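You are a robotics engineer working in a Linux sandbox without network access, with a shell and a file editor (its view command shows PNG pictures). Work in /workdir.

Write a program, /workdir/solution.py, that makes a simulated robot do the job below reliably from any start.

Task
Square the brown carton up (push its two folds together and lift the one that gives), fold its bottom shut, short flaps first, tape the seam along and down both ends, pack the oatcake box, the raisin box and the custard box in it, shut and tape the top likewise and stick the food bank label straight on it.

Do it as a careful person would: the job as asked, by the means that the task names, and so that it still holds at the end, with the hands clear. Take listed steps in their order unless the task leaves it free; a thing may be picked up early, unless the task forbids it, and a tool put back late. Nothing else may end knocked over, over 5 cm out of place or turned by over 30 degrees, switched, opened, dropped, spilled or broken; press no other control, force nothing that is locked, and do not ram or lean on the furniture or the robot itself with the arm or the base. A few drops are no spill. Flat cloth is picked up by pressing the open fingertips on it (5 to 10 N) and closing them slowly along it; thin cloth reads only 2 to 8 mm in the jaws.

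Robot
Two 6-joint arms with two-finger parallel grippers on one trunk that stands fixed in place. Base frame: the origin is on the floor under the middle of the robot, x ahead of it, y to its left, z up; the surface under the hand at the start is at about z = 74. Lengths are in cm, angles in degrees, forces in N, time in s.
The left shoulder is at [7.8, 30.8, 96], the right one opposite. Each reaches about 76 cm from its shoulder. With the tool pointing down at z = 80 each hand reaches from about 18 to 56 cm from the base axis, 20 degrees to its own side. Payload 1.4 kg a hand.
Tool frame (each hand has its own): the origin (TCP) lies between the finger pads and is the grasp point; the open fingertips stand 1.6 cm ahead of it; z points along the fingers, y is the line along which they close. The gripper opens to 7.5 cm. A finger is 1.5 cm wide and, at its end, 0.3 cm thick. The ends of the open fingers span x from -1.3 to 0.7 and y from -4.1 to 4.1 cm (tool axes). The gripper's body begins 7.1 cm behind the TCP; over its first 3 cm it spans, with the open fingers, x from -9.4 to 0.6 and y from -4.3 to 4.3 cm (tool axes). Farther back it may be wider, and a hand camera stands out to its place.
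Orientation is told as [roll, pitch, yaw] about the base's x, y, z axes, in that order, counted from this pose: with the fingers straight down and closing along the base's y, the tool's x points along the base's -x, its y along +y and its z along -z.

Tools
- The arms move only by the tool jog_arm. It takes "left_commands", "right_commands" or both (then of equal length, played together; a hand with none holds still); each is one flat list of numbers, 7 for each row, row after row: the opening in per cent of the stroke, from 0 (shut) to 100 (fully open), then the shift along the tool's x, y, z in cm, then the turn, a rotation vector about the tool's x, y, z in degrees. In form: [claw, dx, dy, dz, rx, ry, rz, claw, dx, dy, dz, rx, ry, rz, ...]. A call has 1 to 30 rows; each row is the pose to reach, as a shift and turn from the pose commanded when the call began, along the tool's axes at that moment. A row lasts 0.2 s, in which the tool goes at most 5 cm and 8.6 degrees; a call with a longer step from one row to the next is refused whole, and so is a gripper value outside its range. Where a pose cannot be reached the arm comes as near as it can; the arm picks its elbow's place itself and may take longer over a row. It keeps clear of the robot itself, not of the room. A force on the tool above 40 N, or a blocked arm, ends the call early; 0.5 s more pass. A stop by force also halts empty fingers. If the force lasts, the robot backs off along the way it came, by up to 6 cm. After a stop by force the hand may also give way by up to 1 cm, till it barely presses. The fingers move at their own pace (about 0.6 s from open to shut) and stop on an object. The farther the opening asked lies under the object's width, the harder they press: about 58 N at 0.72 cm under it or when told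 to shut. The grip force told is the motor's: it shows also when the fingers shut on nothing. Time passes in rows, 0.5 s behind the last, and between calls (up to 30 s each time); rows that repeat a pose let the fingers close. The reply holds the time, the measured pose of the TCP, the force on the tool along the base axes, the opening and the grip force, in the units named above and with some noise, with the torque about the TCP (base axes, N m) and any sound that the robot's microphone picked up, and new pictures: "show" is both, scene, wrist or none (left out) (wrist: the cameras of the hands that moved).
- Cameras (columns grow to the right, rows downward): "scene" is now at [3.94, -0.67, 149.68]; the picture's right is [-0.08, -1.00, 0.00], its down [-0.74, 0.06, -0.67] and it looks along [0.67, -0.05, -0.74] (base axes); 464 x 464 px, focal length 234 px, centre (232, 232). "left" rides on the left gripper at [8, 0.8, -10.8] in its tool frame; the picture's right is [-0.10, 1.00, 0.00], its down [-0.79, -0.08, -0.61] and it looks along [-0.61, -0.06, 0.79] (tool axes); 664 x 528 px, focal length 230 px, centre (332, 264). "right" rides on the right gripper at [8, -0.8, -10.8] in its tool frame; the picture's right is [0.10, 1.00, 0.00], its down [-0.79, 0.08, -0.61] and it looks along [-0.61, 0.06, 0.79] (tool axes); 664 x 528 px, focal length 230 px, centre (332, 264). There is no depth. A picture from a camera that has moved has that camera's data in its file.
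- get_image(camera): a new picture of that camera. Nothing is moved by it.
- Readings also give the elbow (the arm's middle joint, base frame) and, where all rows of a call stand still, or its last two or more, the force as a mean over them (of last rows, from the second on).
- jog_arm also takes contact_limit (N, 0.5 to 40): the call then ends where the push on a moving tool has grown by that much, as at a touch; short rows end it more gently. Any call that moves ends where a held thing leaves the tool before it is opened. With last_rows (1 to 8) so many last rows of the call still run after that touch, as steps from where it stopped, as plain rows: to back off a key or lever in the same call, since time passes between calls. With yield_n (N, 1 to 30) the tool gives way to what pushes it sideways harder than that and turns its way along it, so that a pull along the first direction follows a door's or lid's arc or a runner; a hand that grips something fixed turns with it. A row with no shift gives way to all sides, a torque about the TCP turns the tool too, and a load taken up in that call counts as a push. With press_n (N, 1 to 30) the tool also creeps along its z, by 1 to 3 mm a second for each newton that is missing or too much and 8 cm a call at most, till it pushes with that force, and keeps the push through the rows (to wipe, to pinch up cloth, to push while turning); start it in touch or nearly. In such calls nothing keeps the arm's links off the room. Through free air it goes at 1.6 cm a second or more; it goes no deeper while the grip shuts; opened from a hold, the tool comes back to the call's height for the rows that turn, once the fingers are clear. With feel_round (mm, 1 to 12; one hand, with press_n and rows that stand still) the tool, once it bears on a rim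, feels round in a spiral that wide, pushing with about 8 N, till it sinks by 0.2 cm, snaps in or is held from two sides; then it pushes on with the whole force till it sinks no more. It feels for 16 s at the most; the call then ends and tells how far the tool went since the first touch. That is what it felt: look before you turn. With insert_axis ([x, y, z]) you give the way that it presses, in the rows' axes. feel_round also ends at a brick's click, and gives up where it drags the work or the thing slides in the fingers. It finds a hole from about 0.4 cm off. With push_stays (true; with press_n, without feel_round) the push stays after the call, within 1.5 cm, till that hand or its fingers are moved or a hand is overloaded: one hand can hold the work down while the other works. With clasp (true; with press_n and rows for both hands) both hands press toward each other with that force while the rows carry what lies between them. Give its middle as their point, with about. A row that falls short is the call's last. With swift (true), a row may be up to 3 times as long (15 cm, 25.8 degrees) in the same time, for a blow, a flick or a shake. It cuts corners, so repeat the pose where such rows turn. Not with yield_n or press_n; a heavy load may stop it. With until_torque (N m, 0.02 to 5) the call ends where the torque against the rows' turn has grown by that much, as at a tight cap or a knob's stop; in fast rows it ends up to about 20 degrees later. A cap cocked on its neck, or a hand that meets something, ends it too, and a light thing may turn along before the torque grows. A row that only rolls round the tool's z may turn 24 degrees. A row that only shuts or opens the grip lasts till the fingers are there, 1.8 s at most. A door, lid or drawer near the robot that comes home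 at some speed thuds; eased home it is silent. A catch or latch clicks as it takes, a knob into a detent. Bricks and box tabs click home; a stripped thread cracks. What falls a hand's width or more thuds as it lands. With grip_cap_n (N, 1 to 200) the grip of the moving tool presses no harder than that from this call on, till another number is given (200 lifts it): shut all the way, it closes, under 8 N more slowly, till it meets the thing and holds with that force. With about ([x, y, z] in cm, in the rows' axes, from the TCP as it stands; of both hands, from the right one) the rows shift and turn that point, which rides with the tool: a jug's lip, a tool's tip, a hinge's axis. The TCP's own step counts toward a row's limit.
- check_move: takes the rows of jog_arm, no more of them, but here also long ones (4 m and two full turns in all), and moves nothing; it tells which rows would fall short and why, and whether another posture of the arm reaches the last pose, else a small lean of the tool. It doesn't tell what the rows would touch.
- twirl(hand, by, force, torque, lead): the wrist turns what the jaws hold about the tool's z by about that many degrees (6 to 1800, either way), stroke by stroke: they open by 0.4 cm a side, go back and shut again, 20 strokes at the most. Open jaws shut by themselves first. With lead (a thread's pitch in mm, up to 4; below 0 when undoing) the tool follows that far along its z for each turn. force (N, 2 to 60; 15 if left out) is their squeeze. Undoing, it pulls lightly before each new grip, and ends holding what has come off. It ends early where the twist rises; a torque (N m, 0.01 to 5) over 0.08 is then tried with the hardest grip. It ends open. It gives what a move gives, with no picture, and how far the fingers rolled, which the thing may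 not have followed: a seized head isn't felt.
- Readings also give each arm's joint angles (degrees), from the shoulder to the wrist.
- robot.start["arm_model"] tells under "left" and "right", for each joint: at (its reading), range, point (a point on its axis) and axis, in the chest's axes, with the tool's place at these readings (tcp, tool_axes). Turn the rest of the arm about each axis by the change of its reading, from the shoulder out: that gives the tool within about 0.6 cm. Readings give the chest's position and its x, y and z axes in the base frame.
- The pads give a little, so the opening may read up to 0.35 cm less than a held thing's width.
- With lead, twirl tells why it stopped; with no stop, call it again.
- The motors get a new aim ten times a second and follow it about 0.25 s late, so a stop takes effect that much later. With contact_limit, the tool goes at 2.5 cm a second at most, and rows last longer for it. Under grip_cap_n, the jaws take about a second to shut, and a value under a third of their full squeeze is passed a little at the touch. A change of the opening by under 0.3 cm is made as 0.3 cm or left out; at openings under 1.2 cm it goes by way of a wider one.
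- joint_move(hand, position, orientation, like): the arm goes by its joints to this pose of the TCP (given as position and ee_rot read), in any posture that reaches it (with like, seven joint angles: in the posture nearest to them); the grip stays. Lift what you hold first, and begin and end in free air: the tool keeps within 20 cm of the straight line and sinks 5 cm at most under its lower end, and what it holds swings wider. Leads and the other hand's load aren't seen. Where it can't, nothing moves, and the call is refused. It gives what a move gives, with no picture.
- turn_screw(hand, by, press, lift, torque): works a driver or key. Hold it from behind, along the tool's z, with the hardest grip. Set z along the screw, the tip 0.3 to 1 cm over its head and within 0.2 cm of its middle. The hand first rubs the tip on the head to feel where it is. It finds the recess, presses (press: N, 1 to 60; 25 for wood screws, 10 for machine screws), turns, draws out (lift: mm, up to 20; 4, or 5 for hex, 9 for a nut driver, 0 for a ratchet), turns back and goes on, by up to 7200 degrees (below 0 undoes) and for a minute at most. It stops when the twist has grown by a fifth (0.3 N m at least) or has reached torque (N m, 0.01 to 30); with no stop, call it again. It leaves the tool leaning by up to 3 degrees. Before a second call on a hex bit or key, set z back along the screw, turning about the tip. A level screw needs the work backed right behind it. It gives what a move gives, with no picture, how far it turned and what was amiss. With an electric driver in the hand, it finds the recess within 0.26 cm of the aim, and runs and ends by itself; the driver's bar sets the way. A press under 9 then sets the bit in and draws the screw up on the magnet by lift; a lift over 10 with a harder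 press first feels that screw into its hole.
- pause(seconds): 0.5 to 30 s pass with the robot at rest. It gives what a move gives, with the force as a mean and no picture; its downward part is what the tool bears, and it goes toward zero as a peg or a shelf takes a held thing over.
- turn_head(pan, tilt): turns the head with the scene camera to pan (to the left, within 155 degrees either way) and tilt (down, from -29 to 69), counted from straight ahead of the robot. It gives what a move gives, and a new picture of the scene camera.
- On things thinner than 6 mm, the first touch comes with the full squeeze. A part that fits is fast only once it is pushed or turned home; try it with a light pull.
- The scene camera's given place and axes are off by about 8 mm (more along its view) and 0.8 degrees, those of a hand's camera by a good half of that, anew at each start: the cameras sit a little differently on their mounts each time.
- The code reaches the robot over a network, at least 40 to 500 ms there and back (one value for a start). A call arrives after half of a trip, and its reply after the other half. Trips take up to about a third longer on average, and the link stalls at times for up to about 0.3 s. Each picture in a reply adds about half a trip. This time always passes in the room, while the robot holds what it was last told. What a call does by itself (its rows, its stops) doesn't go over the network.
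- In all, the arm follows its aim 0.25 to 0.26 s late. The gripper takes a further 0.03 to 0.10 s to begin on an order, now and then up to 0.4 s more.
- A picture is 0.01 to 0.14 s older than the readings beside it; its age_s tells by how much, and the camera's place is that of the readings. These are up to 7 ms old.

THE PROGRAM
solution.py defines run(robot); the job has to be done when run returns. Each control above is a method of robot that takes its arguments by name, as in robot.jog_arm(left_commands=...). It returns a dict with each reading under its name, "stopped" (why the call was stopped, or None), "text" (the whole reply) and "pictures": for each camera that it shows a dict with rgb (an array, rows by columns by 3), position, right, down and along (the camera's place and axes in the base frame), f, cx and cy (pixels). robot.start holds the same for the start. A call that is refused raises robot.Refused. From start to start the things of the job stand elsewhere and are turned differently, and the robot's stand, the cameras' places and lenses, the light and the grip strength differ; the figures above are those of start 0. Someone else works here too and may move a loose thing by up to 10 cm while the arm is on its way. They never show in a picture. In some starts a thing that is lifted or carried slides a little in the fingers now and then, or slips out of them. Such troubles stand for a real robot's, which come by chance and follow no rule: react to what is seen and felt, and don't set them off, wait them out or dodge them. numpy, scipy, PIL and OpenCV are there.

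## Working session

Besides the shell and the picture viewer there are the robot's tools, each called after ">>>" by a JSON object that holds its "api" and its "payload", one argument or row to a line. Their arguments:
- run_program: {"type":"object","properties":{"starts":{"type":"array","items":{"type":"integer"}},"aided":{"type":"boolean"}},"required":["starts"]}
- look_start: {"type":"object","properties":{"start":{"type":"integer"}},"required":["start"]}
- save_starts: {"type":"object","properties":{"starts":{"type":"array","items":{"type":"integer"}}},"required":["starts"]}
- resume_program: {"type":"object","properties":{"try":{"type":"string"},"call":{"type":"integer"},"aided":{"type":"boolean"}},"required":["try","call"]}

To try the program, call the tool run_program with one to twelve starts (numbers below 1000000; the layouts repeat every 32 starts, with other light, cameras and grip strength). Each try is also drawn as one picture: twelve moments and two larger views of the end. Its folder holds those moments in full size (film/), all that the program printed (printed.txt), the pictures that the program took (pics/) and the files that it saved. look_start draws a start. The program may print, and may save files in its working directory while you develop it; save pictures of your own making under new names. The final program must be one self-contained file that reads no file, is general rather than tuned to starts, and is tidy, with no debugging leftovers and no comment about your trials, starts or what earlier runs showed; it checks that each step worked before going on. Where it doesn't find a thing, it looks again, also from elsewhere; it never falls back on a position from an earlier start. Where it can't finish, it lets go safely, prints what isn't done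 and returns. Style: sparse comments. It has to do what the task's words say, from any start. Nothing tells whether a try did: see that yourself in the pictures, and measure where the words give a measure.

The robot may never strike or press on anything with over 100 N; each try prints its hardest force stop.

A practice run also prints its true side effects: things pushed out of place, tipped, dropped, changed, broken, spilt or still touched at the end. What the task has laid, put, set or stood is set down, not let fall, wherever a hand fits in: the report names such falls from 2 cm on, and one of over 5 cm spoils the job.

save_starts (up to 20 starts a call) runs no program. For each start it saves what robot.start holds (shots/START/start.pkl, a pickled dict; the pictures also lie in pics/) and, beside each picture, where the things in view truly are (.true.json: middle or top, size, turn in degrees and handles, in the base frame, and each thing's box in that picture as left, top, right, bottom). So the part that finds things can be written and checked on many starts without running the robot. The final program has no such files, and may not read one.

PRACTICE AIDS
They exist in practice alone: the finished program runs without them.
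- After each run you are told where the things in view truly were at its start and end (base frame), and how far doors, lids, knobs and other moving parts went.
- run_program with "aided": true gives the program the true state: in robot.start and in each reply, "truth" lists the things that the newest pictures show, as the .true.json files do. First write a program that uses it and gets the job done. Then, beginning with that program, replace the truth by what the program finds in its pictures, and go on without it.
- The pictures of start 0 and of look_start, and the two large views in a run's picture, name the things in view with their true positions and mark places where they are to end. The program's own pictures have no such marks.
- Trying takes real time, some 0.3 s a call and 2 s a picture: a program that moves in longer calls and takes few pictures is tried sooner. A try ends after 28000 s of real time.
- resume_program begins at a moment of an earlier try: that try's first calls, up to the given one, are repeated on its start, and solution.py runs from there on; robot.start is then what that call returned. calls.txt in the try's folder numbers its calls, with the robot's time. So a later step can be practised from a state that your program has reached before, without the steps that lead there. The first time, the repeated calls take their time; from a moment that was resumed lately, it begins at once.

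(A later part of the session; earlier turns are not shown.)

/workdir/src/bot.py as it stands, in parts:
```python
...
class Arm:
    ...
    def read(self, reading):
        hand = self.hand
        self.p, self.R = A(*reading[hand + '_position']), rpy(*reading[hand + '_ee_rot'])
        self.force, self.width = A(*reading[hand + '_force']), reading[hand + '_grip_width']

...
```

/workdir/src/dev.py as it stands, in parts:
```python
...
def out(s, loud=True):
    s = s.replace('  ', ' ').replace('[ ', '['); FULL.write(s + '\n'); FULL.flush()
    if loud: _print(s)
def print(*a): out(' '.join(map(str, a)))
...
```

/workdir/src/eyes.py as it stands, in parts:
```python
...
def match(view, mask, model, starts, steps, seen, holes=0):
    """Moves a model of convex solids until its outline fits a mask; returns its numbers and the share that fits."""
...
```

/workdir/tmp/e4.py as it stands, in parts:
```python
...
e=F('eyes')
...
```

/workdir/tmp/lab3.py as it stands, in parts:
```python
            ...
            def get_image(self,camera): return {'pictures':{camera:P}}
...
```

View /workdir/tmp/m.png

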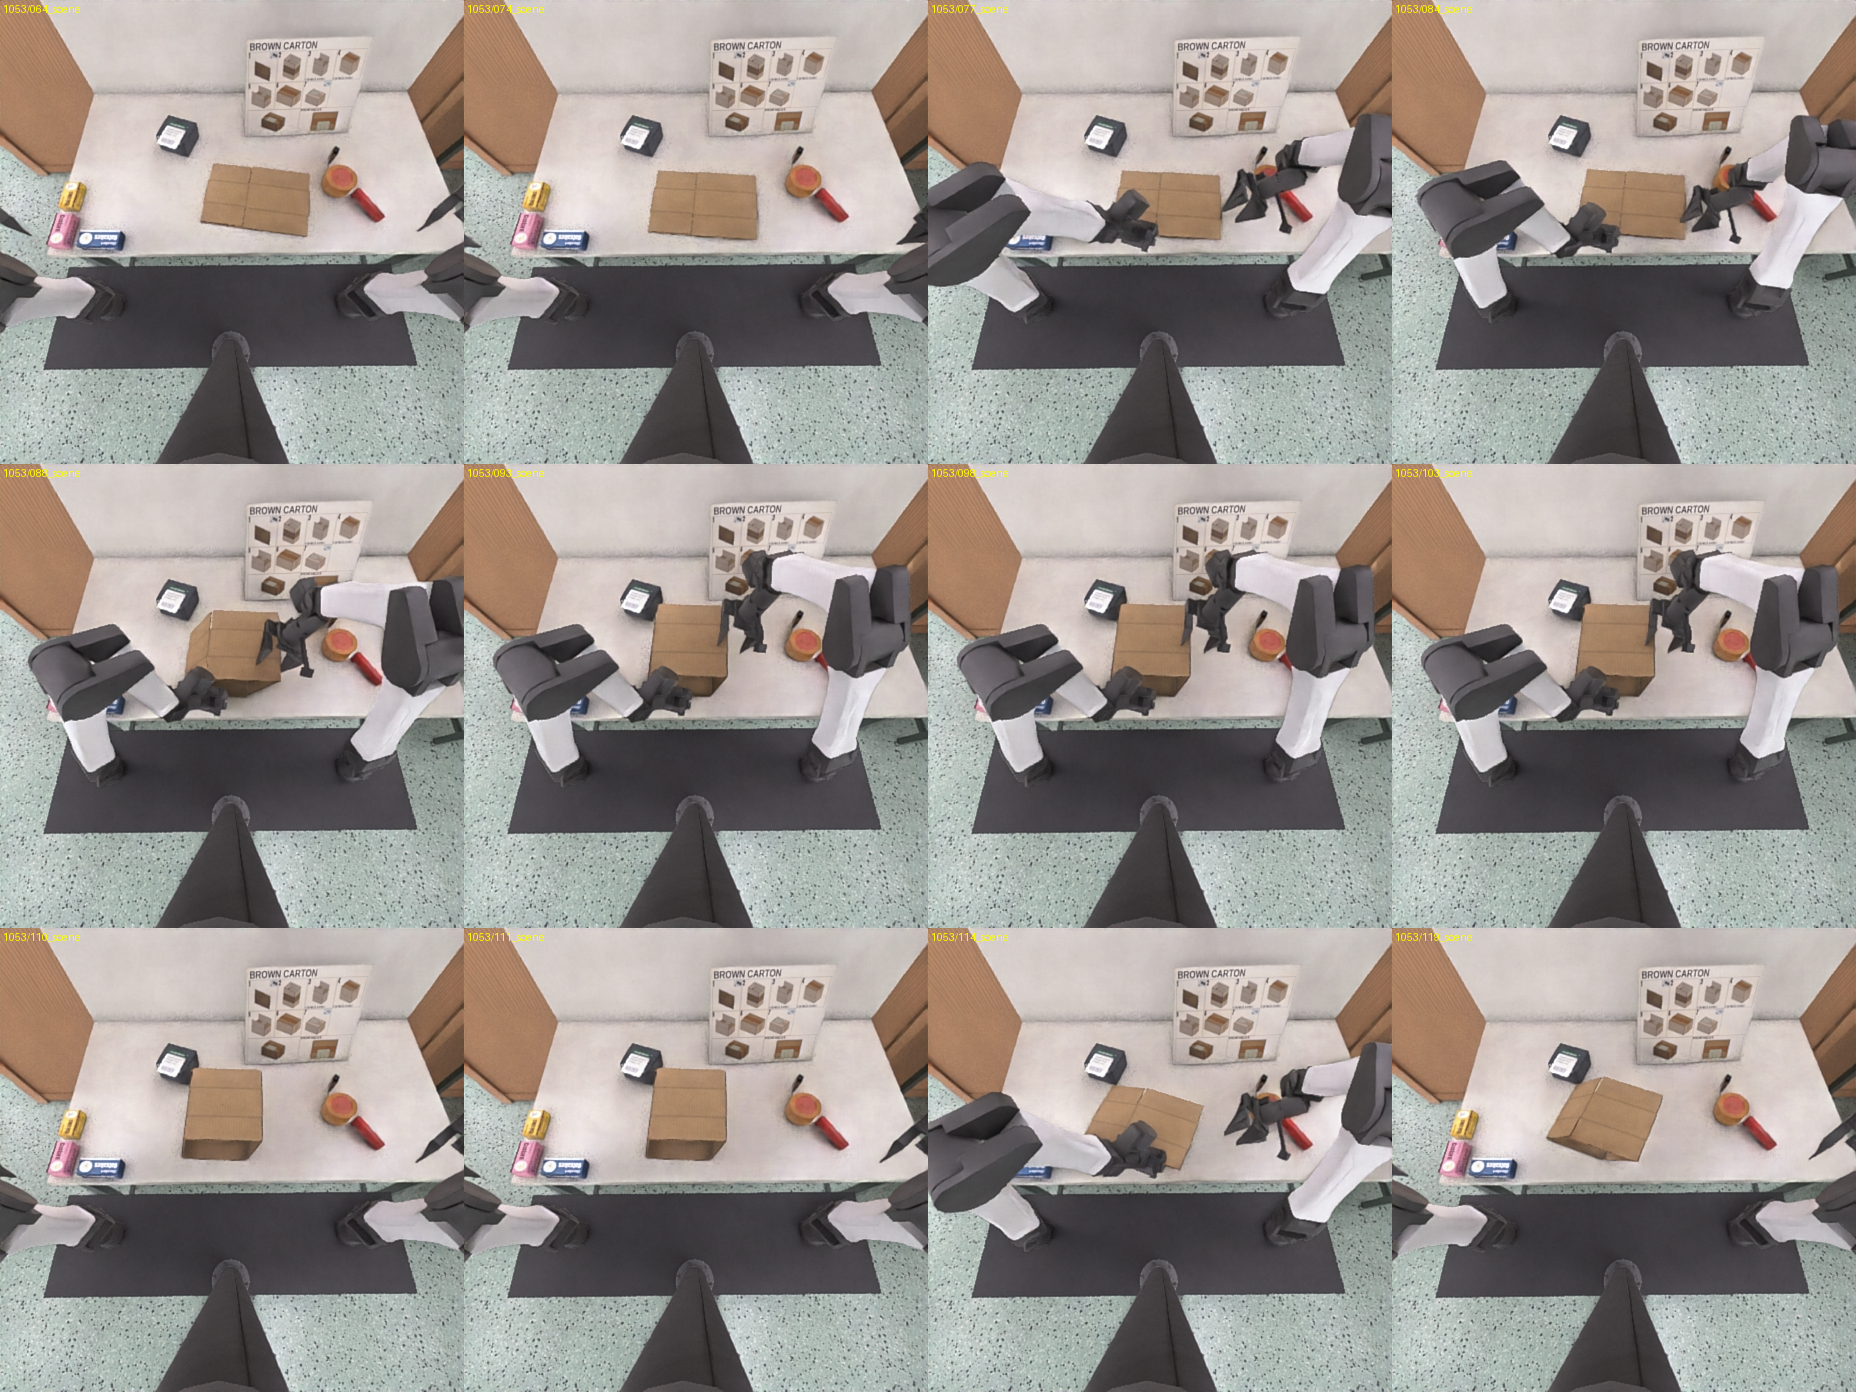

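```bash
cd /workdir && cat tmp/jb.py; cat > solution.py <<'E'
def run(robot):
    r = robot.get_image(camera='scene')
    for t in r['truth']:
        if 'carton' in t['name']: print(t['name'], t.get('centre'), t.get('yaw'), t.get('now'))
E
grep -n "def unfolded" -A12 src/eyes.py; grep -n "class Form" -A75 src/eyes.py
```

```text
exec(open('/workdir/tmp/base.py').read())
os.chdir('/workdir/tmp')
exec(open('/workdir/src/dev.py').read()); exec(open('/workdir/src/job.py').read()); print=_print
def load(run,tag):
    d=glob.glob(f'/workdir/runs/{run}')[0]
    b=object.__new__(Job); t,s,last=pickle.load(open(f'{d}/ck_{tag}.pkl','rb')); vars(b).update(vars(build(s))); b.last=last
    b.left,b.right=b.arm['left'],b.arm['right']; return b
def shots(run):
    d=f'/workdir/runs/{run}'; calls=[l.split() for l in open(d+'/calls.txt') if l[0].isdigit()]
    s=[c for c in calls if c[3] in('get_image','turn_head')]
    pics=sorted((f for f in map(os.path.basename,glob.glob(d+'/pics/*.png')) if not f.startswith('000')),key=lambda f:int(f.split('_')[0]))
    return [(float(c[1]),p[:-4]) for c,p in zip(s[::-1][:len(pics)][::-1],pics)]
def at(run,tag,t=None):
    b=load(run,tag); t=t or b.last['t']+0.4
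    b.k=min((s for s in shots(run) if 'scene' in s[1]),key=lambda s:abs(s[0]-t))[1]
    view=View(pic(run,b.k),b.mount['scene'])
    arms = np.vstack([b.shape(h, ik(h, arm.p, arm.R)[0]) for h, arm in b.arm.items()])
    b.sight=Sight(view,table_shade(view)[0],arms); return b
256:def unfolded(carton, form):
257-    """The outline that a flat or opened carton has when flat, and how far its wall stands up."""
258-    return (carton, 0) if form is FLAT_FORM else (Block(carton.at(0, -7.6), carton.yaw, FLAT), carton.angle)
259-
260-
261-class Sight:
262-    """What one picture shows of the job's things; the finders give None for what they can't make out."""
263-
264-    def __init__(self, view, white, arms=()):
265-        self.view, self.shade = view, view.rgb / np.float32(white)
266-        self.mask = colours(self.shade)
267-        self.seen = np.ones(view.rgb.shape[:2], np.uint8)
268-        for *centre, radius in arms:
227:class Form:
228-    """A state of the carton: its size, and a model of its outline with the numbers to try."""
229-
230-    def __init__(self, size, model=None, turns=range(-90, 90, 15), more=((),)):
231-        self.size, self.model, self.turns, self.more = size, model or cuboid(size), turns, more
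232-
233-
234-def standing(hinge, short=90, near=90, far=90):
235-    """The carton on end, with its upper flaps folded by so many degrees."""
236-    def parts(x, y, yaw):
237-        body = Block((x, y, TABLE), wrap(yaw, 180), (2 * WIDE - 0.1, 2 * LONG - 0.1, hinge + 0.2))
238-        flaps = [[body.at(s * (WIDE - r * sin(a)), v, hinge + r * cos(a)) for v in (-11, 11) for r in (0, FLAP)] for s, a in ((1, far), (-1, near))]
239-        flaps += [[body.at(u, s * (LONG - r * sin(short)), hinge + r * cos(short)) for u in (-7.5, 7.5) for r in (0, 7)] for s in (1, -1)]
240-        return [body.corners(), *flaps]
241-
242-    return Form(A(2 * WIDE + 0.4, 2 * LONG + 0.4, hinge + max(FLAP * cos(min(near, far)), 0.3)), parts)
243-
244-
245-def limp_parts(x, y, yaw, skew):
246-    """The carton on end with all its flaps out, when nothing holds it square."""
247-    body = Block((x, y, TABLE), yaw, TUBE)
248-    return [[corner(body, skew, u, v) + Z * z for u in (1, -1) for v in (1, -1) for z in (0, UPTURNED + FLAP - 0.2)]]
249-
250-
251-FLAT_FORM, LYING_FORM = Form(FLAT, cuboid(FLAT - (0.1, 0.4, 0.3))), Form(LYING, turns=range(-45, 46, 15))
252-TUBE_FORM = Form(TUBE, tube_parts, range(-30, 31, 15), [(a,) for a in (30, 60, 90)])
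253-LIMP_FORM = Form(standing(UPTURNED, 0, 0, 0).size, limp_parts, more=[(0,), (20,), (-20,)])
254-
255-
256-def unfolded(carton, form):
257-    """The outline that a flat or opened carton has when flat, and how far its wall stands up."""
258-    return (carton, 0) if form is FLAT_FORM else (Block(carton.at(0, -7.6), carton.yaw, FLAT), carton.angle)
259-
260-
261-class Sight:
262-    """What one picture shows of the job's things; the finders give None for what they can't make out."""
263-
264-    def __init__(self, view, white, arms=()):
265-        self.view, self.shade = view, view.rgb / np.float32(white)
266-        self.mask = colours(self.shade)
267-        self.seen = np.ones(view.rgb.shape[:2], np.uint8)
268-        for *centre, radius in arms:
269-            depth = (A(*centre) - view.p) @ view.R[:, 2]
270-            if depth > radius:
271-                cv2.circle(self.seen, tuple(map(int, view.pixels(A(*centre)))), int(view.f * (radius + 0.7) / depth + 1), 0, -1)
272-
273-    def area(self, points):
274-        return paint(self.seen.shape, [self.view.pixels(points)])
275-
276-    def share(self, kind, points):
277-        return sample(self.mask[kind], self.view.pixels(np.array(points)))
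278-
279-    def patches(self, kind, region, least, join=0.3, seen=1):
280-        """Patches of a material within a region, at least so many square cm large."""
281-        def scale(p):
282-            return max((p - self.view.p) @ self.view.R[:, 2], 5) / self.view.f
283-
284-        found = blobs(self.mask[kind] * self.area(region.corners()) * self.seen * seen, int(join / scale(region.foot)) + 1)
285-        return [p for p in found if len(p) * scale(self.view.onto(p.mean(0), TABLE + 3)) ** 2 > least]
286-
287-    def table(self):
288-        """The table's front and left edge."""
289-        xs, ys = np.arange(45, 15, -0.25), np.arange(38, 75, 0.25)
290-        front = cv2.blur(self.share('table', grid(xs, np.arange(-55, 44, 0.25), TABLE)), (48, 3))
291-        edge = xs[np.argmin(front.max(1) > 0.8)] + 0.6
292-        side = self.share('table', grid(np.arange(edge + 3, edge + 45), ys, TABLE))
293-        return edge, ys[np.argmin(side.mean(0) > 0.35)] - 0.3
294-
295-    def box(self, name, region):
296-        """From close by, the box's size in the picture also tells its distance."""
297-        def model(x, y, yaw, nearer):
298-            return [Block((x, y, TABLE) + unit(ray) * nearer, yaw, BOXES[name] - A(1, 1, 0) * (0.2 if close else 0.5)).corners()]
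299-
300-        for pixels in self.patches(name, region, 10, 2)[:2]:
301-            middle = self.view.onto(pixels.mean(0), TABLE + 2.5)
302-            ray = self.view.p - middle
```

>>> {"api": "resume_program", "payload": {
  "try": "158_start1053",
  "call": 88,
  "aided": true
}}

```text
start 1053: the program ran to its end; ended at 208 s after 1 calls; force stops 0; side effects: none; picture: runs/163_start1053/film.png
truly, at the start (base frame, cm): oatcake box middle [30.9, 18.7, 76.0], turned 97.0 degrees; brown carton inside top [40.5, -1.6, 81.8], turned -99.0 degrees; raisin box middle [41.6, 17.9, 75.8], turned -70.0 degrees; custard box middle [52.7, 25.6, 76.1], turned 123.0 degrees; food bank label middle [66.4, 20.7, 81.5], turned -111.0 degrees; brown carton back bottom flap middle [33.7, -15.7, 75.1], turned to 0.0 degrees (shut 90.0, open 0.0); brown carton front bottom flap middle [36.2, -0.9, 74.2], turned to 0.0 degrees (shut 90.0, open 0.0); brown carton left bottom flap middle [37.1, 2.5, 74.8], turned to 0.0 degrees (shut 90.0, open 0.0); brown carton back wall middle [42.5, -17.2, 75.1], turned to 178.0 degrees (shut 90.0, open 0.0); brown carton left wall middle [45.5, 1.1, 74.8], turned to 2.0 degrees (shut 90.0, open 0.0); brown carton back top flap middle [51.2, -18.6, 75.1], turned to 0.0 degrees (shut 90.0, open 0.0); brown carton front top flap middle [53.7, -3.8, 74.2], turned to 0.0 degrees (shut 90.0, open 0.0); brown carton left top flap middle [53.9, -0.3, 74.8], turned to 0.0 degrees (shut 90.0, open 0.0); red tape gun middle [45.9, -41.5, 76.9], turned 28.0 degrees; label feeder middle [68.8, 19.7, 77.7], turned -111.0 degrees
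truly, at the end (base frame, cm): oatcake box middle [27.4, 41.8, 76.0], turned 88.0 degrees; brown carton inside top [38.9, 4.8, 81.9], turned -92.0 degrees; raisin box middle [43.9, 55.3, 75.8], turned -2.0 degrees; custard box middle [30.7, 54.9, 76.1], turned 178.0 degrees; food bank label middle [66.4, 20.7, 81.5], turned -111.0 degrees; red tape gun middle [45.9, -41.5, 76.9], turned 28.0 degrees; brown carton left bottom flap middle [35.3, 14.4, 81.7], turned to 0.2 degrees (shut 90.0, open 0.0); brown carton right bottom flap middle [34.4, -7.8, 81.6], turned to 1.4 degrees (shut 90.0, open 0.0)
truly, parts that move: brown carton back bottom flap turns from 90 (shut) to 0 (open) degrees: 0 at the start, -0.4 to 0 on the way, -0.4 at the end; brown carton front bottom flap turns from 90 (shut) to 0 (open) degrees: 0 at the start, -2.6 to 0.1 on the way, -0.1 at the end; brown carton left bottom flap turns from 90 (shut) to 0 (open) degrees: 0 at the start, 0 to 7.7 on the way, 0.2 at the end; brown carton back wall turns from 90 (shut) to 0 (open) degrees: 178 at the start, 45 to 178 on the way, 103.2 at the end; brown carton left wall turns from 90 (shut) to 0 (open) degrees: 2 at the start, 2 to 135 on the way, 76.8 at the end; brown carton back top flap turns from 90 (shut) to 0 (open) degrees: 0 at the start, 0 to 0 on the way, 0 at the end; brown carton front top flap turns from 90 (shut) to 0 (open) degrees: 0 at the start, 0 to 1.3 on the way, 1.2 at the end; brown carton left top flap turns from 90 (shut) to 0 (open) degrees: 0 at the start, 0 to 0 on the way, -0 at the end
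brown carton inside None -92.0 None
brown carton left bottom flap [35.3, 14.4, 81.7] None 0.2
brown carton right bottom flap [34.4, -7.8, 81.6] None 1.4
```

```bash
cd /workdir && grep -n "bent\|^\[carton\|pin\|raised" runs/159_start1053/full.txt | head -24 | cut -c1-220; python3 - <<'E'
import glob,re
for f in sorted(glob.glob('/workdir/runs/1[45]*_start*/full.txt')):
    L=open(f).read().split('\n'); out=[]
    for i,l in enumerate(L):
        if l.startswith('[bent'):
            b=l.split(']')[1].split()[0]
            m=re.search(r'lw=(\d+)',l); e=re.search(r'Re(\[.*?\])',l)
            nx=next((x for x in L[i+1:] if x.startswith('[carton')),'')
            a=re.search(r' a(\d+)',nx); m2=re.search(r'lw=(\d+)',nx)
            out.append(f"{b[:3]}{e and e.group(1)}->a{a and a.group(1)}/{m2 and m2.group(1)}")
        if l.startswith('== square'):
            nx=L[i-1]; a=re.search(r' a(\d+)',nx); m2=re.search(r'lw=(\d+)',nx); out.append(f"END a{a and a.group(1)}/{m2 and m2.group(1)}"); break
    if out: print(f.split('/')[3],*out)
E
```

```text
2:[carton t5] [43.6 -9.7] -9.00 h1.3 a-9 fit0.99 
5:[carton t5] [43.7 -9.7] -9.00 h1.3 a-9 fit0.99 
9:[carton t34] [43.5 -9.8] -8.60 h1.3 a-9 fit1.00 
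14:[carton t49] [43.7 -9.6] -9.00 h1.3 a-9 fit0.99 
18:[carton t76] [43.6 -9.7] -9.00 h1.3 a-9 fit0.99 
22:[carton t105] [43.5 -9.8] -8.60 h1.3 a-9 fit1.00 
25:[carton t105] [43.5 -9.8] -8.60 h1.3 a-9 fit1.00 
28:[carton t105] [43.5 -9.8] -8.60 h1.3 a-9 fit1.00 
32:[carton t126] [41.3 -4.1] -4.10 h1.3 a-4 fit0.99 
35:[pin t142] 0.42 0.27 Le[-0.3 0.2 -0.1] Re[-0.1 0.  0.5] lw=2
36:[pinned t144] [3.  -0.2 -19. ] Le[-0.9 0.5 -0.5] Re[-0.1 0.  0.5] lw=2
37:[carton t144] [41.4 -4.3] -4.90 h1.3 a-5 fit0.99 Le[-0.9 0.5 -0.5] Re[-0.1 0.  0.5] lw=2
39:[raised t152] Le[-0.4 0.5 -0.3] Re[-1.  0.8 0.1] fbf=-2 lw=57
40:[carton t152] [42.8 3.8] -3.40 h15.8 a58 fit0.99 Le[-0.4 0.5 -0.3] Re[-1.  0.8 0.1] fbf=-2 lw=57
41:[bent t158] 139 Le[-0.3 0.5 -0.3] Re[-0.5 1.1 0.6] lw=135
42:[carton t170] [43.2 4.4] -4.50 h15.8 a75 fit0.99 Le[-0.3 0.4 -0.3] Re[0.3 -0. -0.1] lw=77
43:[bent t176] 152 Le[-0.3 0.5 -0.3] Re[-0. -0.5 2.9] lw=135
44:[carton t189] [43.1 4.2] -4.10 h15.8 a76 fit0.99 Le[-0.3 0.5 -0.3] Re[0.4 0. -0.1] lw=78
45:[bent t195] 152 Le[-0.3 0.5 -0.3] Re[-0. -0.5 2.8] lw=135
46:[carton t208] [43.2 4.5] -4.10 h15.8 a75 fit0.98 Le[-0.3 0.5 -0.3] Re[0.5 0. -0.1] lw=77
50:[carton t223] [42.8 1.6] -3.70 h15.8 a87 fit0.98 
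53:[carton t223] [42.9 1.9] -4.50 h15.8 a85 fit0.99 
58:[carton t238] [42.9 1.6] -4.50 h15.8 a86 fit0.98 
60:[pinched t253] 0.30 Re[0.3 -0.  0.5] bbf=-9 ftf=5 lw=76
142_start12 139[-0.3 0.4 0.8]->a90/89 END a90/None
142_start16 139[-0.4 0.8 0.5]->a92/91 END a93/None
142_start18 139[-0.4 -0.  0.8]->a92/91 END a94/None
142_start19 139[-0.1 0.5 0.6]->a92/91 END a93/None
142_start23 139[-0.4 0.4 0.7]->a83/83 151[-0.3 -1.  2.9]->a84/84 152[-0.3 -1.1 3.1]->a83/82 139[0.1 0.1 1.2]->a84/84 149[-0.2 -1.2 2.9]->a85/84 152[-0.2 -1.4 3.4]->a85/84 END a87/None
142_start24 139[-0.7 0.4 0.5]->a93/91 END a94/None
142_start27 139[-0.2 0.1 1. ]->a93/92 END a92/None
142_start28 139[-0.4 0.  0.8]->a93/92 END a93/None
142_start3 139[-0.2 1.4 -0.6]->a21/20 139[-7. -2. -0.7]->a89/92 END a91/None
142_start5 139[-0.  0.1 1. ]->a93/91 END a92/None
142_start6 139[-0.3 0.7 0.7]->a90/91 END a92/None
144_start18 139[-0.5 -0.1 0.8]->a93/92 END a94/None
144_start23 139[-0.4 0.7 0.5]->a84/83 150[-0.2 -0.7 2.4]->a81/82 152[-0.2 -0.9 2.7]->a85/85 END a87/None
144_start24 139[-0.4 0.6 0.7]->a93/91 END a91/None
144_start31 139[-0.1 0.8 0.5]->a94/91 END a93/None
144_start33 139[-0.3 0.1 0.9]->a93/91 END a92/None
144_start39 139[-0.2 0.3 1.1]->a93/92 END a92/None
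144_start43 139[-0.4 0.7 0.4]->a94/92 END a93/None
144_start47 139[-0.4 0.2 0.9]->a92/92 END a92/None
144_start5 139[-0.2 -0.  1. ]->a93/91 END a92/None
144_start54 139[-0.8 0.1 0.5]->a93/92 END a94/None
144_start61 139[-0.3 0.9 0.6]->a81/80 152[0. -0.7 2.8]->a83/81 152[0.1 -0.8 2.8]->a83/81 END a88/None
147_start64 139[-0.3 0.4 0.9]->a92/92 END a93/None
147_start66 139[-0.3 0.5 0.8]->a92/93 END a93/None
147_start68 139[-0.4 0.6 0.6]->a92/92 END a96/None
147_start72 139[-0.6 -0.1 0.9]->a88/91 END a89/None
147_start73 139[-0.3 0.4 0.9]->a93/92 END a90/None
147_start74 139[-2.2 -1.7 -0.5]->a92/92 END a90/None
147_start77 139[-0.2 0.3 0.9]->a90/92 END a93/None
147_start78 139[-0.3 0.1 1. ]->a89/92 END a92/None
147_start84 139[-0.2 -0.1 1. ]->a93/92 END a92/None
147_start90 139[-0.2 0.2 0.9]->a90/92 END a92/None
147_start94 139[-0.2 0.3 0.7]->a87/92 144[-0.1 -0.4 1.7]->a91/92 END a93/None
148_start57 139[-0.7 0.6 0.6]->a90/88 END a88/None
148_start74 139[-0.4 0.3 0.8]->a91/92 END a90/None
148_start81 139[-0.5 0.5 0.5]->a88/92 END a93/None
150_start113 139[0.3 1.3 -0.4]->aNone/10
150_start89 139[-0.5 0.9 0.3]->a78/88 152[-0.2 -0.7 2.6]->a78/88 152[-0.2 -0.7 2.6]->a90/None END a88/None
152_start145 139[-0.3 0.9 0.1]->a86/85 146[-0.2 0.2 1.2]->a90/None END a90/None
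153_start113 139[-0.5 0.9 0.2]->a85/84 148[-0.1 -0.3 1.5]->a96/92 END a92/None
153_start177 139[-0.5 0.8 0.3]->a90/91 END a90/None
153_start49 139[-0.4 0.9 0.1]->a90/88 END a91/None
153_start57 139[-0.1 0.7 0.6]->a87/91 145[-0.1 -0.1 1.7]->a89/92 END a90/None
154_start113 139[-0.6 0.6 0.4]->a89/88 END a89/None
154_start65 139[-0.1 0.2 1. ]->a91/92 END a90/None
154_start67 139[-0.2 1.4 -0.5]->a31/28 139[-0.1 1.4 -0.5]->a29/27 139[-6.1 -0.8 1. ]->a93/92 END a90/None
154_start70 139[-0.6 0.6 0.6]->a93/92 END a91/None
154_start71 139[-0.4 0.4 1. ]->a93/92 END a90/None
154_start75 139[-0.4 0.6 0.8]->a88/92 143[-0.2 -0.  1.7]->a92/92 END a93/None
154_start76 139[-0.4 0.3 0.9]->a87/85 145[-0.1 -0.3 2. ]->a92/None END a91/None
154_start79 139[-0.5 0.2 0.8]->a91/91 END a92/None
154_start80 139[-0.  0.7 0.5]->a91/91 END a92/None
154_start83 139[-0.3 0.6 0.5]->a90/92 END a93/None
154_start85 139[-0.2 0.7 0.6]->a93/91 END a92/None
154_start90 139[-0.3 0.2 0.9]->a88/92 END a92/None
159_start1026 139[-0.6 0.4 0.7]->a93/91 END a93/None
159_start1046 139[-1.8 -0.9 1. ]->a87/87 145[-1. -1.1 1.9]->a89/92 END a95/None
159_start1049 139[-0.4 0.5 0.5]->a94/91 END a90/None
159_start1053 139[-0.5 1.1 0.6]->a75/77 152[-0. -0.5 2.9]->a76/78 152[-0. -0.5 2.8]->a75/77 END a87/None
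```

```bash
cd /workdir && grep -n "lw=\|^==" runs/159_start1053/full.txt | sed -n 18,75p | sed -E 's/(\[[a-z]+ t[0-9]+\]).*(lw=[0-9]+).*/\1 \2/' | tr '\n' ' '; echo; grep -n "has moved" -B12 -A3 runs/159_start1053/full.txt | cut -c1-200 | tail -50
```

```text
39:[raised t152] lw=57 40:[carton t152] lw=57 41:[bent t158] lw=135 42:[carton t170] lw=77 43:[bent t176] lw=135 44:[carton t189] lw=78 45:[bent t195] lw=135 46:[carton t208] lw=77 51:== square 222.8 54:[unmoved t230] lw=77 55:[error t230] lw=77 59:[unmoved t245] lw=77 60:[pinched t253] lw=76 61:[stood t259] lw=77 62:[carried t262] lw=77 63:[survey t272] lw=77 64:[carton t272] lw=77 65:== upend 272.1 66:[survey t272] lw=77 67:[carton t272] lw=77 68:[unmoved t279] lw=77 69:[crs t284] lw=88 70:[crs t286] lw=89 79:[crs t296] lw=89 80:[crs t297] lw=89 81:[crs t298] lw=89 82:[crs t299] lw=89 83:[crs t301] lw=89 84:[crs t302] lw=89 85:[crs t304] lw=89 86:[crs t305] lw=89 87:[crs t306] lw=89 88:[crs t307] lw=89 89:[crs t308] lw=89 90:[short t318] lw=88 91:[survey t323] lw=88 92:[carton t323] lw=88 93:== short1 322.7 94:[survey t323] lw=88 95:[carton t323] lw=88 96:[flaps t323] lw=88 97:[survey t323] lw=88 98:[carton t323] lw=88 99:[unmoved t331] lw=88 100:[clasp t337] lw=87 101:[swung t340] lw=87 102:[survey t347] lw=87 103:[carton t347] lw=87 104:[unmoved t355] lw=87 105:[crease t364] lw=87 106:[crease t365] lw=87 107:[crease t366] lw=87 108:[crease t367] lw=87 109:[crease t368] lw=87 110:[crease t369] lw=87 111:[crease t370] lw=87 112:[crease t371] lw=87 113:[crease t372] lw=87 
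7-[box t22] cus[52.7, 25.6, 76.1] y123 t0 5.47 Le[-0.2 -0.2 -0.5] lw=2
8-[survey t34] oat[30.5 18.8]-83 rai[41.2 18.1]-71 gun[38.5 -47.1]28 fee[67.1 20.2]-20 cus[30.4 54.6]-2 
9-[carton t34] [43.5 -9.8] -8.60 h1.3 a-9 fit1.00 
10-[unmoved t41] oat[31.3, 25.2, 76.0] y96 t0 [0.6 5.2] 0.40 Le[-0.2 0.  0. ] lw=2
11-[error t41] Le[-0.2 0.  0. ] lw=2
12:clear_table: the oatcake box has moved
13-[survey t49] oat[31. 25.4]-85 rai[41.2 18.3]-71 gun[38.4 -47.2]29 fee[67.2 20.2]-23 cus[30.5 54.7]-1 
14-[carton t49] [43.7 -9.6] -9.00 h1.3 a-9 fit0.99 
15-[unmoved t56] oat[31.3, 25.2, 76.0] y96 t0 [0.1 -0.3] 1.00 Le[-0.1 -0.1 -0. ] lw=2
--
44-[carton t189] [43.1 4.2] -4.10 h15.8 a76 fit0.99 Le[-0.3 0.5 -0.3] Re[0.4 0. -0.1] lw=78
45-[bent t195] 152 Le[-0.3 0.5 -0.3] Re[-0. -0.5 2.8] lw=135
46-[carton t208] [43.2 4.5] -4.10 h15.8 a75 fit0.98 Le[-0.3 0.5 -0.3] Re[0.5 0. -0.1] lw=77
47-[align t222] right [0.2 0. 0.3] [1. -0.1 0.3] 
48-[align t223] right [0.2 0. 0.3] [0.9 -0.1 0.2] 
49-[survey t223] gun[38.5 -47.2]29 fee[67. 20.2]-22 cus[30.5 54.7]-1 oat[27.1 41.8]88 rai[43.7 55.4]-6 
50-[carton t223] [42.8 1.6] -3.70 h15.8 a87 fit0.98 
51-== square 222.8
52-[survey t223] gun[38.5 -47.2]29 fee[67.1 20.2]-21 cus[30.5 54.6]-2 oat[27.1 41.8]88 rai[43.8 55.3]-6 
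53-[carton t223] [42.9 1.9] -4.50 h15.8 a85 fit0.99 
54-[unmoved t230] carton [0.4 2.2] 1.10 0.99 Re[-0.2 -0.1 -0.2] lw=77
55-[error t230] Re[-0.2 -0.1 -0.2] lw=77
56:stand_up: the carton has moved
57-[survey t238] gun[38.5 -47.2]29 fee[67. 20.2]-20 cus[30.5 54.6]-1 oat[27.2 41.8]88 rai[43.9 55.4]-5 
58-[carton t238] [42.9 1.6] -4.50 h15.8 a86 fit0.98 
59-[unmoved t245] carton [-0.1 0.8] 0.00 0.98 Re[-0.2 -0. -0.3] lw=77
--
221-[align t708] left [0. -0.1 -0.2] [-0.4 -0.1 0.5] lbf=95
222-[survey t708] fee[67.2 20.2]-21 cus[30.4 54.6]-1 oat[27.1 41.8]88 rai[43.9 55.4]-6 gun[45.6 -44.7]50 lbf=95
223-[fetch t708] (0, 0) [45.6 -44.7 74. ] 49.90 1.33 red[44.4, -48.0, 76.9] y49 t0 [44. -44. 74.] 40 3.85 lbf=95
224-[gun t719] 2.23 Re[0.4 -0.4 0.4] 
225-[gundown t722] red[41.9, -46.1, 84.0] y41 t4 [37.8 -53.3 84.1] 2.19 Re[0.2 -0.4 -0.2] lbf=95
226-[survey t734] fee[67.1 20.2]-21 cus[30.5 54.7]-1 oat[27.2 41.8]89 rai[43.8 55.4]-6 gun[36.4 -53.6]41 lbf=95
227-[survey t734] fee[67.2 20.2]-21 cus[30.4 54.6]-2 oat[27.1 41.8]88 rai[43.8 55.4]-5 gun[36.3 -53.6]41 lbf=95
228-[carton t734] [39.1 -0.7] 0.00 h18.0 a0 fit1.00 lbf=95
229-[unmoved t741] carton [0. 0.1] 0.00 1.00 Le[-0.1 -0.1 0.1] lbf=95 rbf=99
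230-[held t744] Le[-0.2 0.1 -0. ] lbf=95 rbf=99
231-[unmoved t749] tape gun [-0.8 -2.5] -0.90 Le[-0.2 0.1 -0.1] Re[0. 0. 0.] lbf=95 rbf=99
232-[error t749] Le[-0.2 0.1 -0.1] Re[0. 0. 0.] lbf=95 rbf=99
233:tape_end: the tape gun has moved
234-[survey t760] fee[67.2 20.2]-21 cus[30.5 54.6]-2 oat[27.1 41.9]88 rai[43.8 55.4]-6 gun[36.4 -53.5]40 lbf=95
235-[survey t760] fee[67.2 20.2]-22 cus[30.5 54.6]-1 oat[27.2 41.9]89 rai[43.8 55.4]-5 gun[36.4 -53.5]40 lbf=95
236-[carton t760] [39.2 -0.7] 0.70 h18.0 a1 fit1.00 lbf=95
237-[unmoved t767] carton [0. 0.1] 0.00 1.00 Le[0.1 -0.  0.2] lbf=95 rbf=99
238-[held t773] Le[-0.  0.2 -0. ] ftf=2 lbf=95 rbf=99
239-[unmoved t777] tape gun [-1. -2.3] -1.70 Le[-0.1 0.2 -0. ] Re[-0. -0.  0.1] ftf=2 lbf=95 rbf=99
240-[error t777] Le[-0.1 0.2 -0. ] Re[-0. -0.  0.1] ftf=2 lbf=95 rbf=99
241:tape_end: the tape gun has moved
242:TROUBLE tape2 the tape gun has moved 783.8
243-END tape2 783.8
```

```bash
cd /workdir && python3 - <<'E'
import glob,re,collections,numpy as np
D=collections.defaultdict(list)
for f in sorted(glob.glob('/workdir/runs/1[3-6]*_start*/full.txt')):
    for l in open(f):
        m=re.match(r'\[unmoved t(\d+)\] (tape gun|carton|label|oat|rai|cus)(?:\[.*?t\d+)? \[ ?(-?[\d.]+) +(-?[\d.]+) ?\] (-?[\d.]+)',l)
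        if m: D[m.group(2) if len(m.group(2))>3 else 'box'].append((np.hypot(float(m.group(3)),float(m.group(4))),abs(float(m.group(5))),f.split('/')[3],m.group(1)))
for k,v in D.items():
    d=np.array([x[0] for x in v]); print(k,len(v),np.histogram(d,[0,.5,1,1.5,2,2.5,3,3.5,4,5,20])[0], 'yaw',np.histogram([x[1] for x in v],[0,3,6,9,12,15,99])[0])
    print('   ',[(round(x[0],1),x[1],x[2],x[3]) for x in v if x[0]>(1.5 if k=='carton' else 2)][:40])
E
```

```text
tape gun 312 [ 99 119  58  28   5   3   0   0   0   0] yaw [247  64   1   0   0   0]
    [(np.float64(2.3), 1.3, '142_start12', '861'), (np.float64(2.3), 1.1, '142_start12', '1223'), (np.float64(2.2), 1.3, '142_start12', '1382'), (np.float64(2.5), 1.7, '144_start47', '352'), (np.float64(2.4), 1.5, '144_start47', '363'), (np.float64(2.0), 0.9, '159_start1053', '467'), (np.float64(2.6), 0.9, '159_start1053', '749'), (np.float64(2.5), 1.7, '159_start1053', '777')]
box 364 [134 152  50  16   1   0   0   0   0  11] yaw [242 109  10   2   0   1]
    [(np.float64(9.5), 3.0, '144_start23', '94'), (np.float64(6.6), 5.0, '144_start5', '31'), (np.float64(6.7), 7.9, '146_start62', '9'), (np.float64(6.7), 0.5, '147_start74', '11'), (np.float64(9.1), 2.0, '147_start78', '56'), (np.float64(9.1), 0.6, '147_start81', '72'), (np.float64(7.4), 1.0, '150_start49', '10'), (np.float64(6.8), 3.0, '154_start113', '10'), (np.float64(7.0), 1.0, '154_start71', '10'), (np.float64(9.6), 3.0, '154_start80', '35'), (np.float64(5.2), 0.4, '159_start1053', '41')]
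carton 1459 [1435   11    6    2    4    0    0    0    1    0] yaw [1454    4    1    0    0    0]
    [(np.float64(1.5), 2.2, '142_start19', '158'), (np.float64(1.5), 3.0, '144_start43', '184'), (np.float64(2.3), 3.7, '144_start47', '167'), (np.float64(2.5), 1.9, '144_start47', '181'), (np.float64(2.0), 5.6, '147_start90', '1399'), (np.float64(4.0), 8.6, '154_start113', '1265'), (np.float64(2.2), 1.1, '159_start1053', '230')]
label 42 [25 14  3  0  0  0  0  0  0  0] yaw [42  0  0  0  0  0]
    []
```

```bash
cd /workdir && cat src/bot.py; grep -h "heard" runs/159_start1049/full.txt | sed -E 's/t[0-9]+//' | sort | uniq -c | sort -rn | head; grep -n "roll \|heard" runs/159_start1049/full.txt | sed -n 1,30p | cut -c1-120
```

```text
# ---------------------------------------------------------------- motion

HANDS = ('left', 'right')
TCP, TIP = A(0, 0, 0), A(-0.1, 0, 1.6)
TABLE, CLEAR = 74.0, 3.0


class Trouble(Exception):
    pass


class Aim:
    """Where the tool point `at` is to be, the tool's axes, the force it exerts and the grip."""

    def __init__(self, p, R, at=TIP, f=(0, 0, 0), grip=None):
        self.p, self.R, self.at, self.f, self.grip = A(*p), R, A(*at), A(*f), grip

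    def point(self, at):
        return self.p + self.R @ (at - self.at)

    def but(self, by=(0, 0, 0), **changes):
        aim = Aim(**{**vars(self), **changes})
        aim.p = aim.p + A(*by)
        return aim

    def joints(self, hand):
        return ik(hand, self.point(TCP), self.R)


REST = {hand: Aim((17, 47 * s, 101), lean(55 * s, 8), TCP) for hand, s in SIDE.items()}


class Arm:
    def __init__(self, hand, reading):
        self.hand, self.load, self.held, self.loose, self.way_out = hand, None, None, False, []
        self.grip = 100 if reading[hand + '_grip_width'] > 7 else 0
        self.read(reading)
        self.settle()

    def read(self, reading):
        hand = self.hand
        self.p, self.R = A(*reading[hand + '_position']), rpy(*reading[hand + '_ee_rot'])
        self.force, self.width = A(*reading[hand + '_force']), reading[hand + '_grip_width']

    def settle(self, pressing=False):
        if not pressing:
            self.sent = self.p, self.R
        self.aim = Aim(self.p, self.R, TCP, grip=self.grip)
        self.q, self.play, self.trim = self.aim.joints(self.hand)[0], np.zeros(6), np.zeros(6)

    def point(self, at=None):
        return self.p + self.R @ (self.aim.at if at is None else at)

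    def command(self, aim):
        """The pose to ask for, so that the soft joints come to rest at the aim."""
        q = aim.joints(self.hand)[0]
        self.play = np.clip(self.play + (q - self.q) / 0.12, -1, 1)
        self.trim = self.trim * np.exp(-norm(q - self.q) / 40)
        self.q, self.aim, self.grip = q, aim, aim.grip
        ask = q + self.play * FRICTION + self.trim + give(self.hand, q, aim.p, aim.f)
        if self.load:
            ask += give(self.hand, q, aim.point(self.load[1]), self.load[0] * Z)
        return fk(self.hand, np.clip(ask, LIMITS[:, 0] + 0.7, LIMITS[:, 1] - 0.7))


def between(hand, a, b, t, swing):
    f = a.f + (b.f - a.f) * t
    if swing:
        qa, qb = a.joints(hand)[0], b.joints(hand)[0]
        p, R = fk(hand, qa + (qb - qa) * t)
        return Aim(p + R @ b.at, R, b.at, f, b.grip)
    start = a.point(b.at)
    return Aim(start + (b.p - start) * t, a.R @ rotv(logr(a.R.T @ b.R) * t), b.at, f, b.grip)


def span(a, b, step, turn):
    return max(norm(b[0] - a[0]) / step, norm(logr(a[1].T @ b[1])) / turn)


class Body:
    def __init__(self, robot):
        self.robot, self.last = robot, robot.start
        self.arm = {hand: Arm(hand, robot.start) for hand in HANDS}
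        self.left, self.right = self.arm['left'], self.arm['right']
        self.table, self.things = Block((65, -10, TABLE - 10), 0, (90, 150, 10)), {}

    def blocks(self, *without):
        return [self.table] + [b for name, b in self.things.items() if name not in without]

    def take(self, reply):
        self.last = reply
        for arm in self.arm.values():
            arm.read(reply)
        return reply

    def move(self, left=None, right=None, step=4.0, turn=7.5, hold=0, swing=False, **options):
        """Runs the hands through their aims together; False if the robot stopped short."""
        ways = {h: list(w) if isinstance(w, (list, tuple)) else [w]
                for h, w in zip(HANDS, (left, right)) if w is not None}
        rows = {h: [] for h in ways}
        for k in range(max(map(len, ways.values()))):
            legs, count = {}, 1
            for h, way in ways.items():
                a, b = self.arm[h].aim, way[min(k, len(way) - 1)]
                b = b.but(grip=a.grip) if b.grip is None else b
                poses = [between(h, a, b, t, swing) for t in np.linspace(0, 1, 5 if swing else 2)]
                poses = [(m.point(TCP), m.R) for m in poses]
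                length = sum(span(p, q, step, turn) for p, q in zip(poses, poses[1:]))
                legs[h], count = (a, b), max(count, int(np.ceil(max(length, norm(b.f - a.f) / 2.5))))
            for i in range(1, count + 1):
                for h, (a, b) in legs.items():
                    rows[h].append((*self.arm[h].command(between(h, a, b, i / count, swing)), b.grip))
        return self.play({h: r + r[-1:] * hold for h, r in rows.items()}, **options)

    def play(self, rows, **options):
        queue, at = [], {h: self.arm[h].sent for h in rows}
        for row in zip(*rows.values()):
            row = dict(zip(rows, row))
            count = int(max(span(at[h], row[h], 4.9, 8.4) for h in row)) + 1
            for t in np.arange(1, count + 1) / count:
                queue.append({h: (at[h][0] + (p - at[h][0]) * t, at[h][1] @ rotv(logr(at[h][1].T @ R) * t), grip)
                              for h, (p, R, grip) in row.items()})
            at = row
        for i in range(0, len(queue), 30):
            part, commands = queue[i:i + 30], {}
            for h in rows:
                p, R = self.arm[h].sent
                commands[h + '_commands'] = [float(v) for row in part for v in
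                                             (row[h][2], *(R.T @ (row[h][0] - p)), *logr(R.T @ row[h][1]))]
                self.arm[h].sent = part[-1][h][:2]
            try:
                reply = self.take(self.robot.jog_arm(**commands, **options))
            except self.robot.Refused:
                reply = {'stopped': 'refused', 'text': ''}
            lost = re.search(r'row (\d+) \((\w+) hand\): the held thing left', reply['text'])
            if lost and self.arm[lost[2]].loose:
                return self.play_on(queue[i + int(lost[1]) - 1:], **options)
            short = re.findall(r'short by ([\d.]+) cm and ([\d.]+) degrees', reply['text'])
            if reply['stopped'] or any(float(cm) > 1 or float(degrees) > 5 for cm, degrees in short):
                for h in HANDS if reply['stopped'] else rows:
                    self.arm[h].settle(pressing=not reply['stopped'] and self.arm[h].aim.f.any())
                return False
        return True

    def play_on(self, queue, **options):
        """The jaws can't tell whether they hold paper or loose card, so such a stop means nothing."""
        rows = {h: [row.get(h, (*arm.sent, arm.grip)) for row in queue] for h, arm in self.arm.items()}
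        for arm in self.arm.values():
            arm.sent = arm.p, arm.R
        return self.play(rows, **options)

    def steady(self, *hands, within=0.15, tries=3):
        """Trims the joints of hands in free air until the readings meet the aims."""
        for _ in range(tries):
            rows = {}
            for h in hands:
                arm = self.arm[h]
                if norm(arm.point(arm.aim.at) - arm.aim.p) > within:
                    error = arm.q - ik(h, arm.p, arm.R)[0]
                    off = np.abs(error) > 0.1
                    arm.trim = arm.trim + np.where(off & (arm.play * error > 0), np.clip(error, -3, 3), 0)
                    arm.play = np.where(off, np.sign(error), arm.play)
                    rows[h] = [(*arm.command(arm.aim), arm.grip)]
            if not rows or not self.play(rows):
                break

    def shape(self, hand, q):
        arm = self.arm[hand]
        s = balls(hand, q, arm.grip * 0.075)
        if arm.held is None:
            return s
        p, R = fk(hand, q)
        return np.vstack([s, np.column_stack([p + arm.held[:, :3] @ R.T, arm.held[:, 3]])])

    def leeway(self, q, hands):
        s = {h: self.shape(h, q[h]) for h in HANDS}
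        moving = np.vstack([s[h] for h in hands])
        return min(apart(*s.values()) - 1, off_plate(moving) + 1, *(b.gap(moving) for b in self.blocks()))

    def routes(self, start, goal):
        def raised(q, by, hands):
            return {h: q[h] + A(0, -by, 0, 0, 0, 0) * (h in hands) for h in HANDS}

        both = [h for h in HANDS if goal[h] is not start[h]]
        rest = {h: REST[h].joints(h)[0] if h in both else start[h] for h in HANDS}
        stops = [[]] + [[{**start, h: goal[h]}] for h in both if len(both) == 2] + [[rest], [rest, {**goal, 'left': rest['left']}]]
        for middle in stops:
            for up, down in ((0, 0), (0, 10), (10, 0), (10, 10), (10, 22), (22, 10), (22, 22), (35, 35)):
                way = [start, *middle, goal]
                path = [start]
                for a, b in zip(way, way[1:]):
                    hands = [h for h in HANDS if a[h] is not b[h]]
                    path += [raised(a, up, hands)] * (up > 0) + [raised(b, down, hands)] * (down > 0) + [b]
                yield path

    def travel(self, left=None, right=None, **options):
        """Swings the hands to their aims on a way that keeps clear of everything known."""
        aims = {h: aim for h, aim in zip(HANDS, (left, right)) if aim is not None}
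        if any(aim.joints(h)[1] < -6 for h, aim in aims.items()):
            raise Trouble('a place is out of reach')
        for h, aim in aims.items():
            self.arm[h].grip = max(self.arm[h].grip, aim.grip or 0)
        start = {h: self.arm[h].q for h in HANDS}
        goal = {**start, **{h: aim.joints(h)[0] for h, aim in aims.items()}}
        ends = [(q, min(self.leeway(q, aims), CLEAR) - 0.4) for q in (start, goal)]
        best = -np.inf, None
        for path in self.routes(start, goal):
            worst = 0
            for a, b in zip(path, path[1:]):
                count = int(max(np.abs(a[h] - b[h]).max() for h in aims) / 4) + 2
                for t in np.arange(1, count + 1) / count:
                    q = {h: a[h] + (b[h] - a[h]) * t for h in HANDS}
                    need = min(CLEAR, *(gap + 0.04 * max(norm(q[h] - end[h]) for h in aims) for end, gap in ends))
                    worst = min(worst, self.leeway(q, aims) - need)
                    if worst < best[0]:
                        break
            if worst > best[0]:
                best = worst, path
            if worst == 0:
                break
        if best[0] < -2:
            raise Trouble('no free way for the arms')
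        ways = {h: [Aim(*fk(h, q[h]), TCP, grip=aim.grip) for q in best[1][1:-1]] + [aim] for h, aim in aims.items()}
        if not self.move(**ways, swing=True, **options):
            raise Trouble('an arm was stopped on its way')

    def rest(self, *hands):
        away = [h for h in hands or HANDS if norm(self.arm[h].q - REST[h].joints(h)[0]) > 1]
        if away:
            self.travel(**{h: REST[h] for h in away})
        for h in away:
            self.align(self.arm[h])

    def align(self, arm):
        """Gives the robot a whole pose again if the rows, which are relative, have drifted off it."""
        if span((arm.aim.point(TCP), arm.aim.R), (arm.p, arm.R), 0.7, 2) > 1:
            note(self, 'align', arm.hand, arm.sent[0] - arm.p, logr(arm.sent[1].T @ arm.R))
            try:
                self.take(self.robot.joint_move(hand=arm.hand, position=arm.sent[0].tolist(), orientation=to_rpy(arm.sent[1]).tolist(),
                                                like=np.insert(arm.q, 2, 0).tolist()))
            except self.robot.Refused:
                arm.settle()
            note(self, 'align', arm.hand, arm.sent[0] - arm.p, logr(arm.sent[1].T @ arm.R))
      3   !  heard: rip
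      2   !  heard: snap
      2   !  heard: rip, rip
      1   !  heard: rip, rip, rip
157:[roll t446] -13.20 -6.50 0 0 [-0.2 -13.  -6.4] true [37.4 -13.4 -6.4] 90 walls [[40.8, 10.8]] [39.8 -0.3] Le[0.3 -0.
158:[roll t447] -12.40 -6.50 0 0 [-0.2 -12.4 -6.6] true [37.6 -12.7 -6.6] 90 walls [[40.8, 10.8]] [39.8 -0.3] Le[0.3 -0.
159:[roll t448] -11.60 -6.50 0 0 [-0.4 -12.4 -6.7] true [37.4 -12.6 -6.7] 90 walls [[40.8, 10.8]] [39.8 -0.3] Le[0.3 -0.
160:[roll t450] -10.80 -6.50 0 0 [-0.4 -12.3 -6.8] true [37.2 -12.5 -6.9] 90 walls [[40.8, 10.8]] [39.8 -0.3] Le[0.3 -0.
161:[roll t451] -12.30 -6.50 6.50 0 [-0.4 -11.2 -6.4] true [37.4 -12.5 -6.8] 90 walls [[40.8, 10.8]] [39.8 -0.3] Le[0.2 
162:[roll t452] -11.30 -6.50 6.50 0 [-0.4 -11.1 -6.5] true [37.4 -12.5 -6.8] 90 walls [[40.8, 10.8]] [39.8 -0.3] Le[0.2 
163:  ! t455 heard: rip
164:[roll t455] -11.30 -1 6.50 0 [-0.5 -11.1 -1.3] true [37.2 -12.7 -1.6] 90 walls [[40.8, 10.8]] [39.8 -0.3] Le[0.2 -0.
165:[roll t456] -12.30 -0.20 2.50 0 [0. -11.7 -0.2] true [37.7 -12.6 -0.4] 91 walls [[40.8, 10.8]] [39.8 -0.3] Le[0.3 -0
166:[roll t457] -12.30 0.40 2.50 0 [0.3 -11.2  0.8] true [38. -12.3  0.7] 91 walls [[40.8, 10.8]] [39.8 -0.3] Le[0.2 -0.
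167:[roll t458] -12.30 1.00 2.50 0 [0.5 -10.7  1.8] true [38.5 -11.8  1.6] 92 walls [[40.8, 10.8]] [39.8 -0.3] Le[0.2 -0
168:[roll t458] -12.30 1.60 2.50 0 [0.5 -8.5 2.9] true [38.8 -9.2 2.8] 92 walls [[40.8, 10.8]] [39.8 -0.3] Le[0.2 -0.1 0
169:[roll t460] -9.50 2.10 0 0 [-0.3 -9.1 2.3] true [37.9 -9.8 2.2] 91 walls [[40.8, 10.8]] [39.8 -0.3] Le[0.2 0.1 0.3] 
170:[roll t462] -9.50 1.30 0 -2 [-0.3 -9.4 1.6] true [37.9 -10.  1.5] 91 walls [[40.7, 10.8]] [39.6 -0.3] Le[0.1 -0.1 0.
171:  ! t464 heard: rip
172:[roll t464] -9.70 1.30 0 -7.50 [-0.2 -9.7 1.4] true [37.8 -10.  1.5] 91 walls [[40.7, 10.8]] [39.6 -0.3] Le[0.1 -0. 
173:[roll t464] -9.90 1.30 0 -7.50 [-0.3 -9.7 1.4] true [37.9 -10.  1.4] 91 walls [[40.6, 10.8]] [39.6 -0.3] Le[0.1 -0. 
174:  ! t469 heard: rip, rip
175:[roll t469] 2.10 1.60 0.90 -7.50 [-0.6 2.1 1.4] true [38.8 1.4 1.5] 91 walls [[40.6, 10.8]] [39.6 -0.3] Le[0.1 -0.  
176:  ! t473 heard: snap
227:[roll t697] -13.20 -6.50 0 0 [-0.1 -13.  -6.4] true [37.3 -14.2 -6.4] 94 walls [[38.1, 10.1]] [38.1 -1.1] Le[-0.  0.
228:[roll t699] -12.40 -6.50 0 0 [-0.1 -12.4 -6.5] true [37.3 -13.5 -6.5] 94 walls [[38.1, 10.1]] [38.1 -1.1] Le[-0.  0.
229:[roll t700] -11.60 -6.50 0 0 [-0.2 -12.3 -6.5] true [37. -13.5 -6.6] 94 walls [[38.1, 10.1]] [38.1 -1.1] Le[-0.  0.1
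230:[roll t701] -10.80 -6.50 0 0 [-0.2 -12.2 -6.6] true [37.2 -13.5 -6.7] 94 walls [[38.1, 10.1]] [38.1 -1.1] Le[-0.  0.
231:[roll t703] -12.20 -6.50 6.50 0 [-0.2 -11.3 -6.3] true [37.1 -13.5 -6.6] 93 walls [[38.2, 10.1]] [38.1 -1.1] Le[-0. 
232:[roll t704] -11.30 -6.50 6.50 0 [-0.2 -11.2 -6.4] true [36.9 -13.5 -6.7] 94 walls [[38.2, 10.1]] [38.1 -1.1] Le[-0. 
233:  ! t706 heard: rip, rip
234:[roll t706] -11.30 -1 6.50 0 [-0.2 -11.2 -1.3] true [36.9 -13.7 -1.7] 94 walls [[38.2, 10.1]] [38.1 -1. ] Le[-0. -0.
235:[roll t707] -12.20 -0.20 2.50 0 [0.1 -11.8  0.2] true [37.3 -13.5 -0.1] 95 walls [[38.2, 10.1]] [38.1 -1. ] Le[0. 0.
236:  ! t708 heard: rip
```

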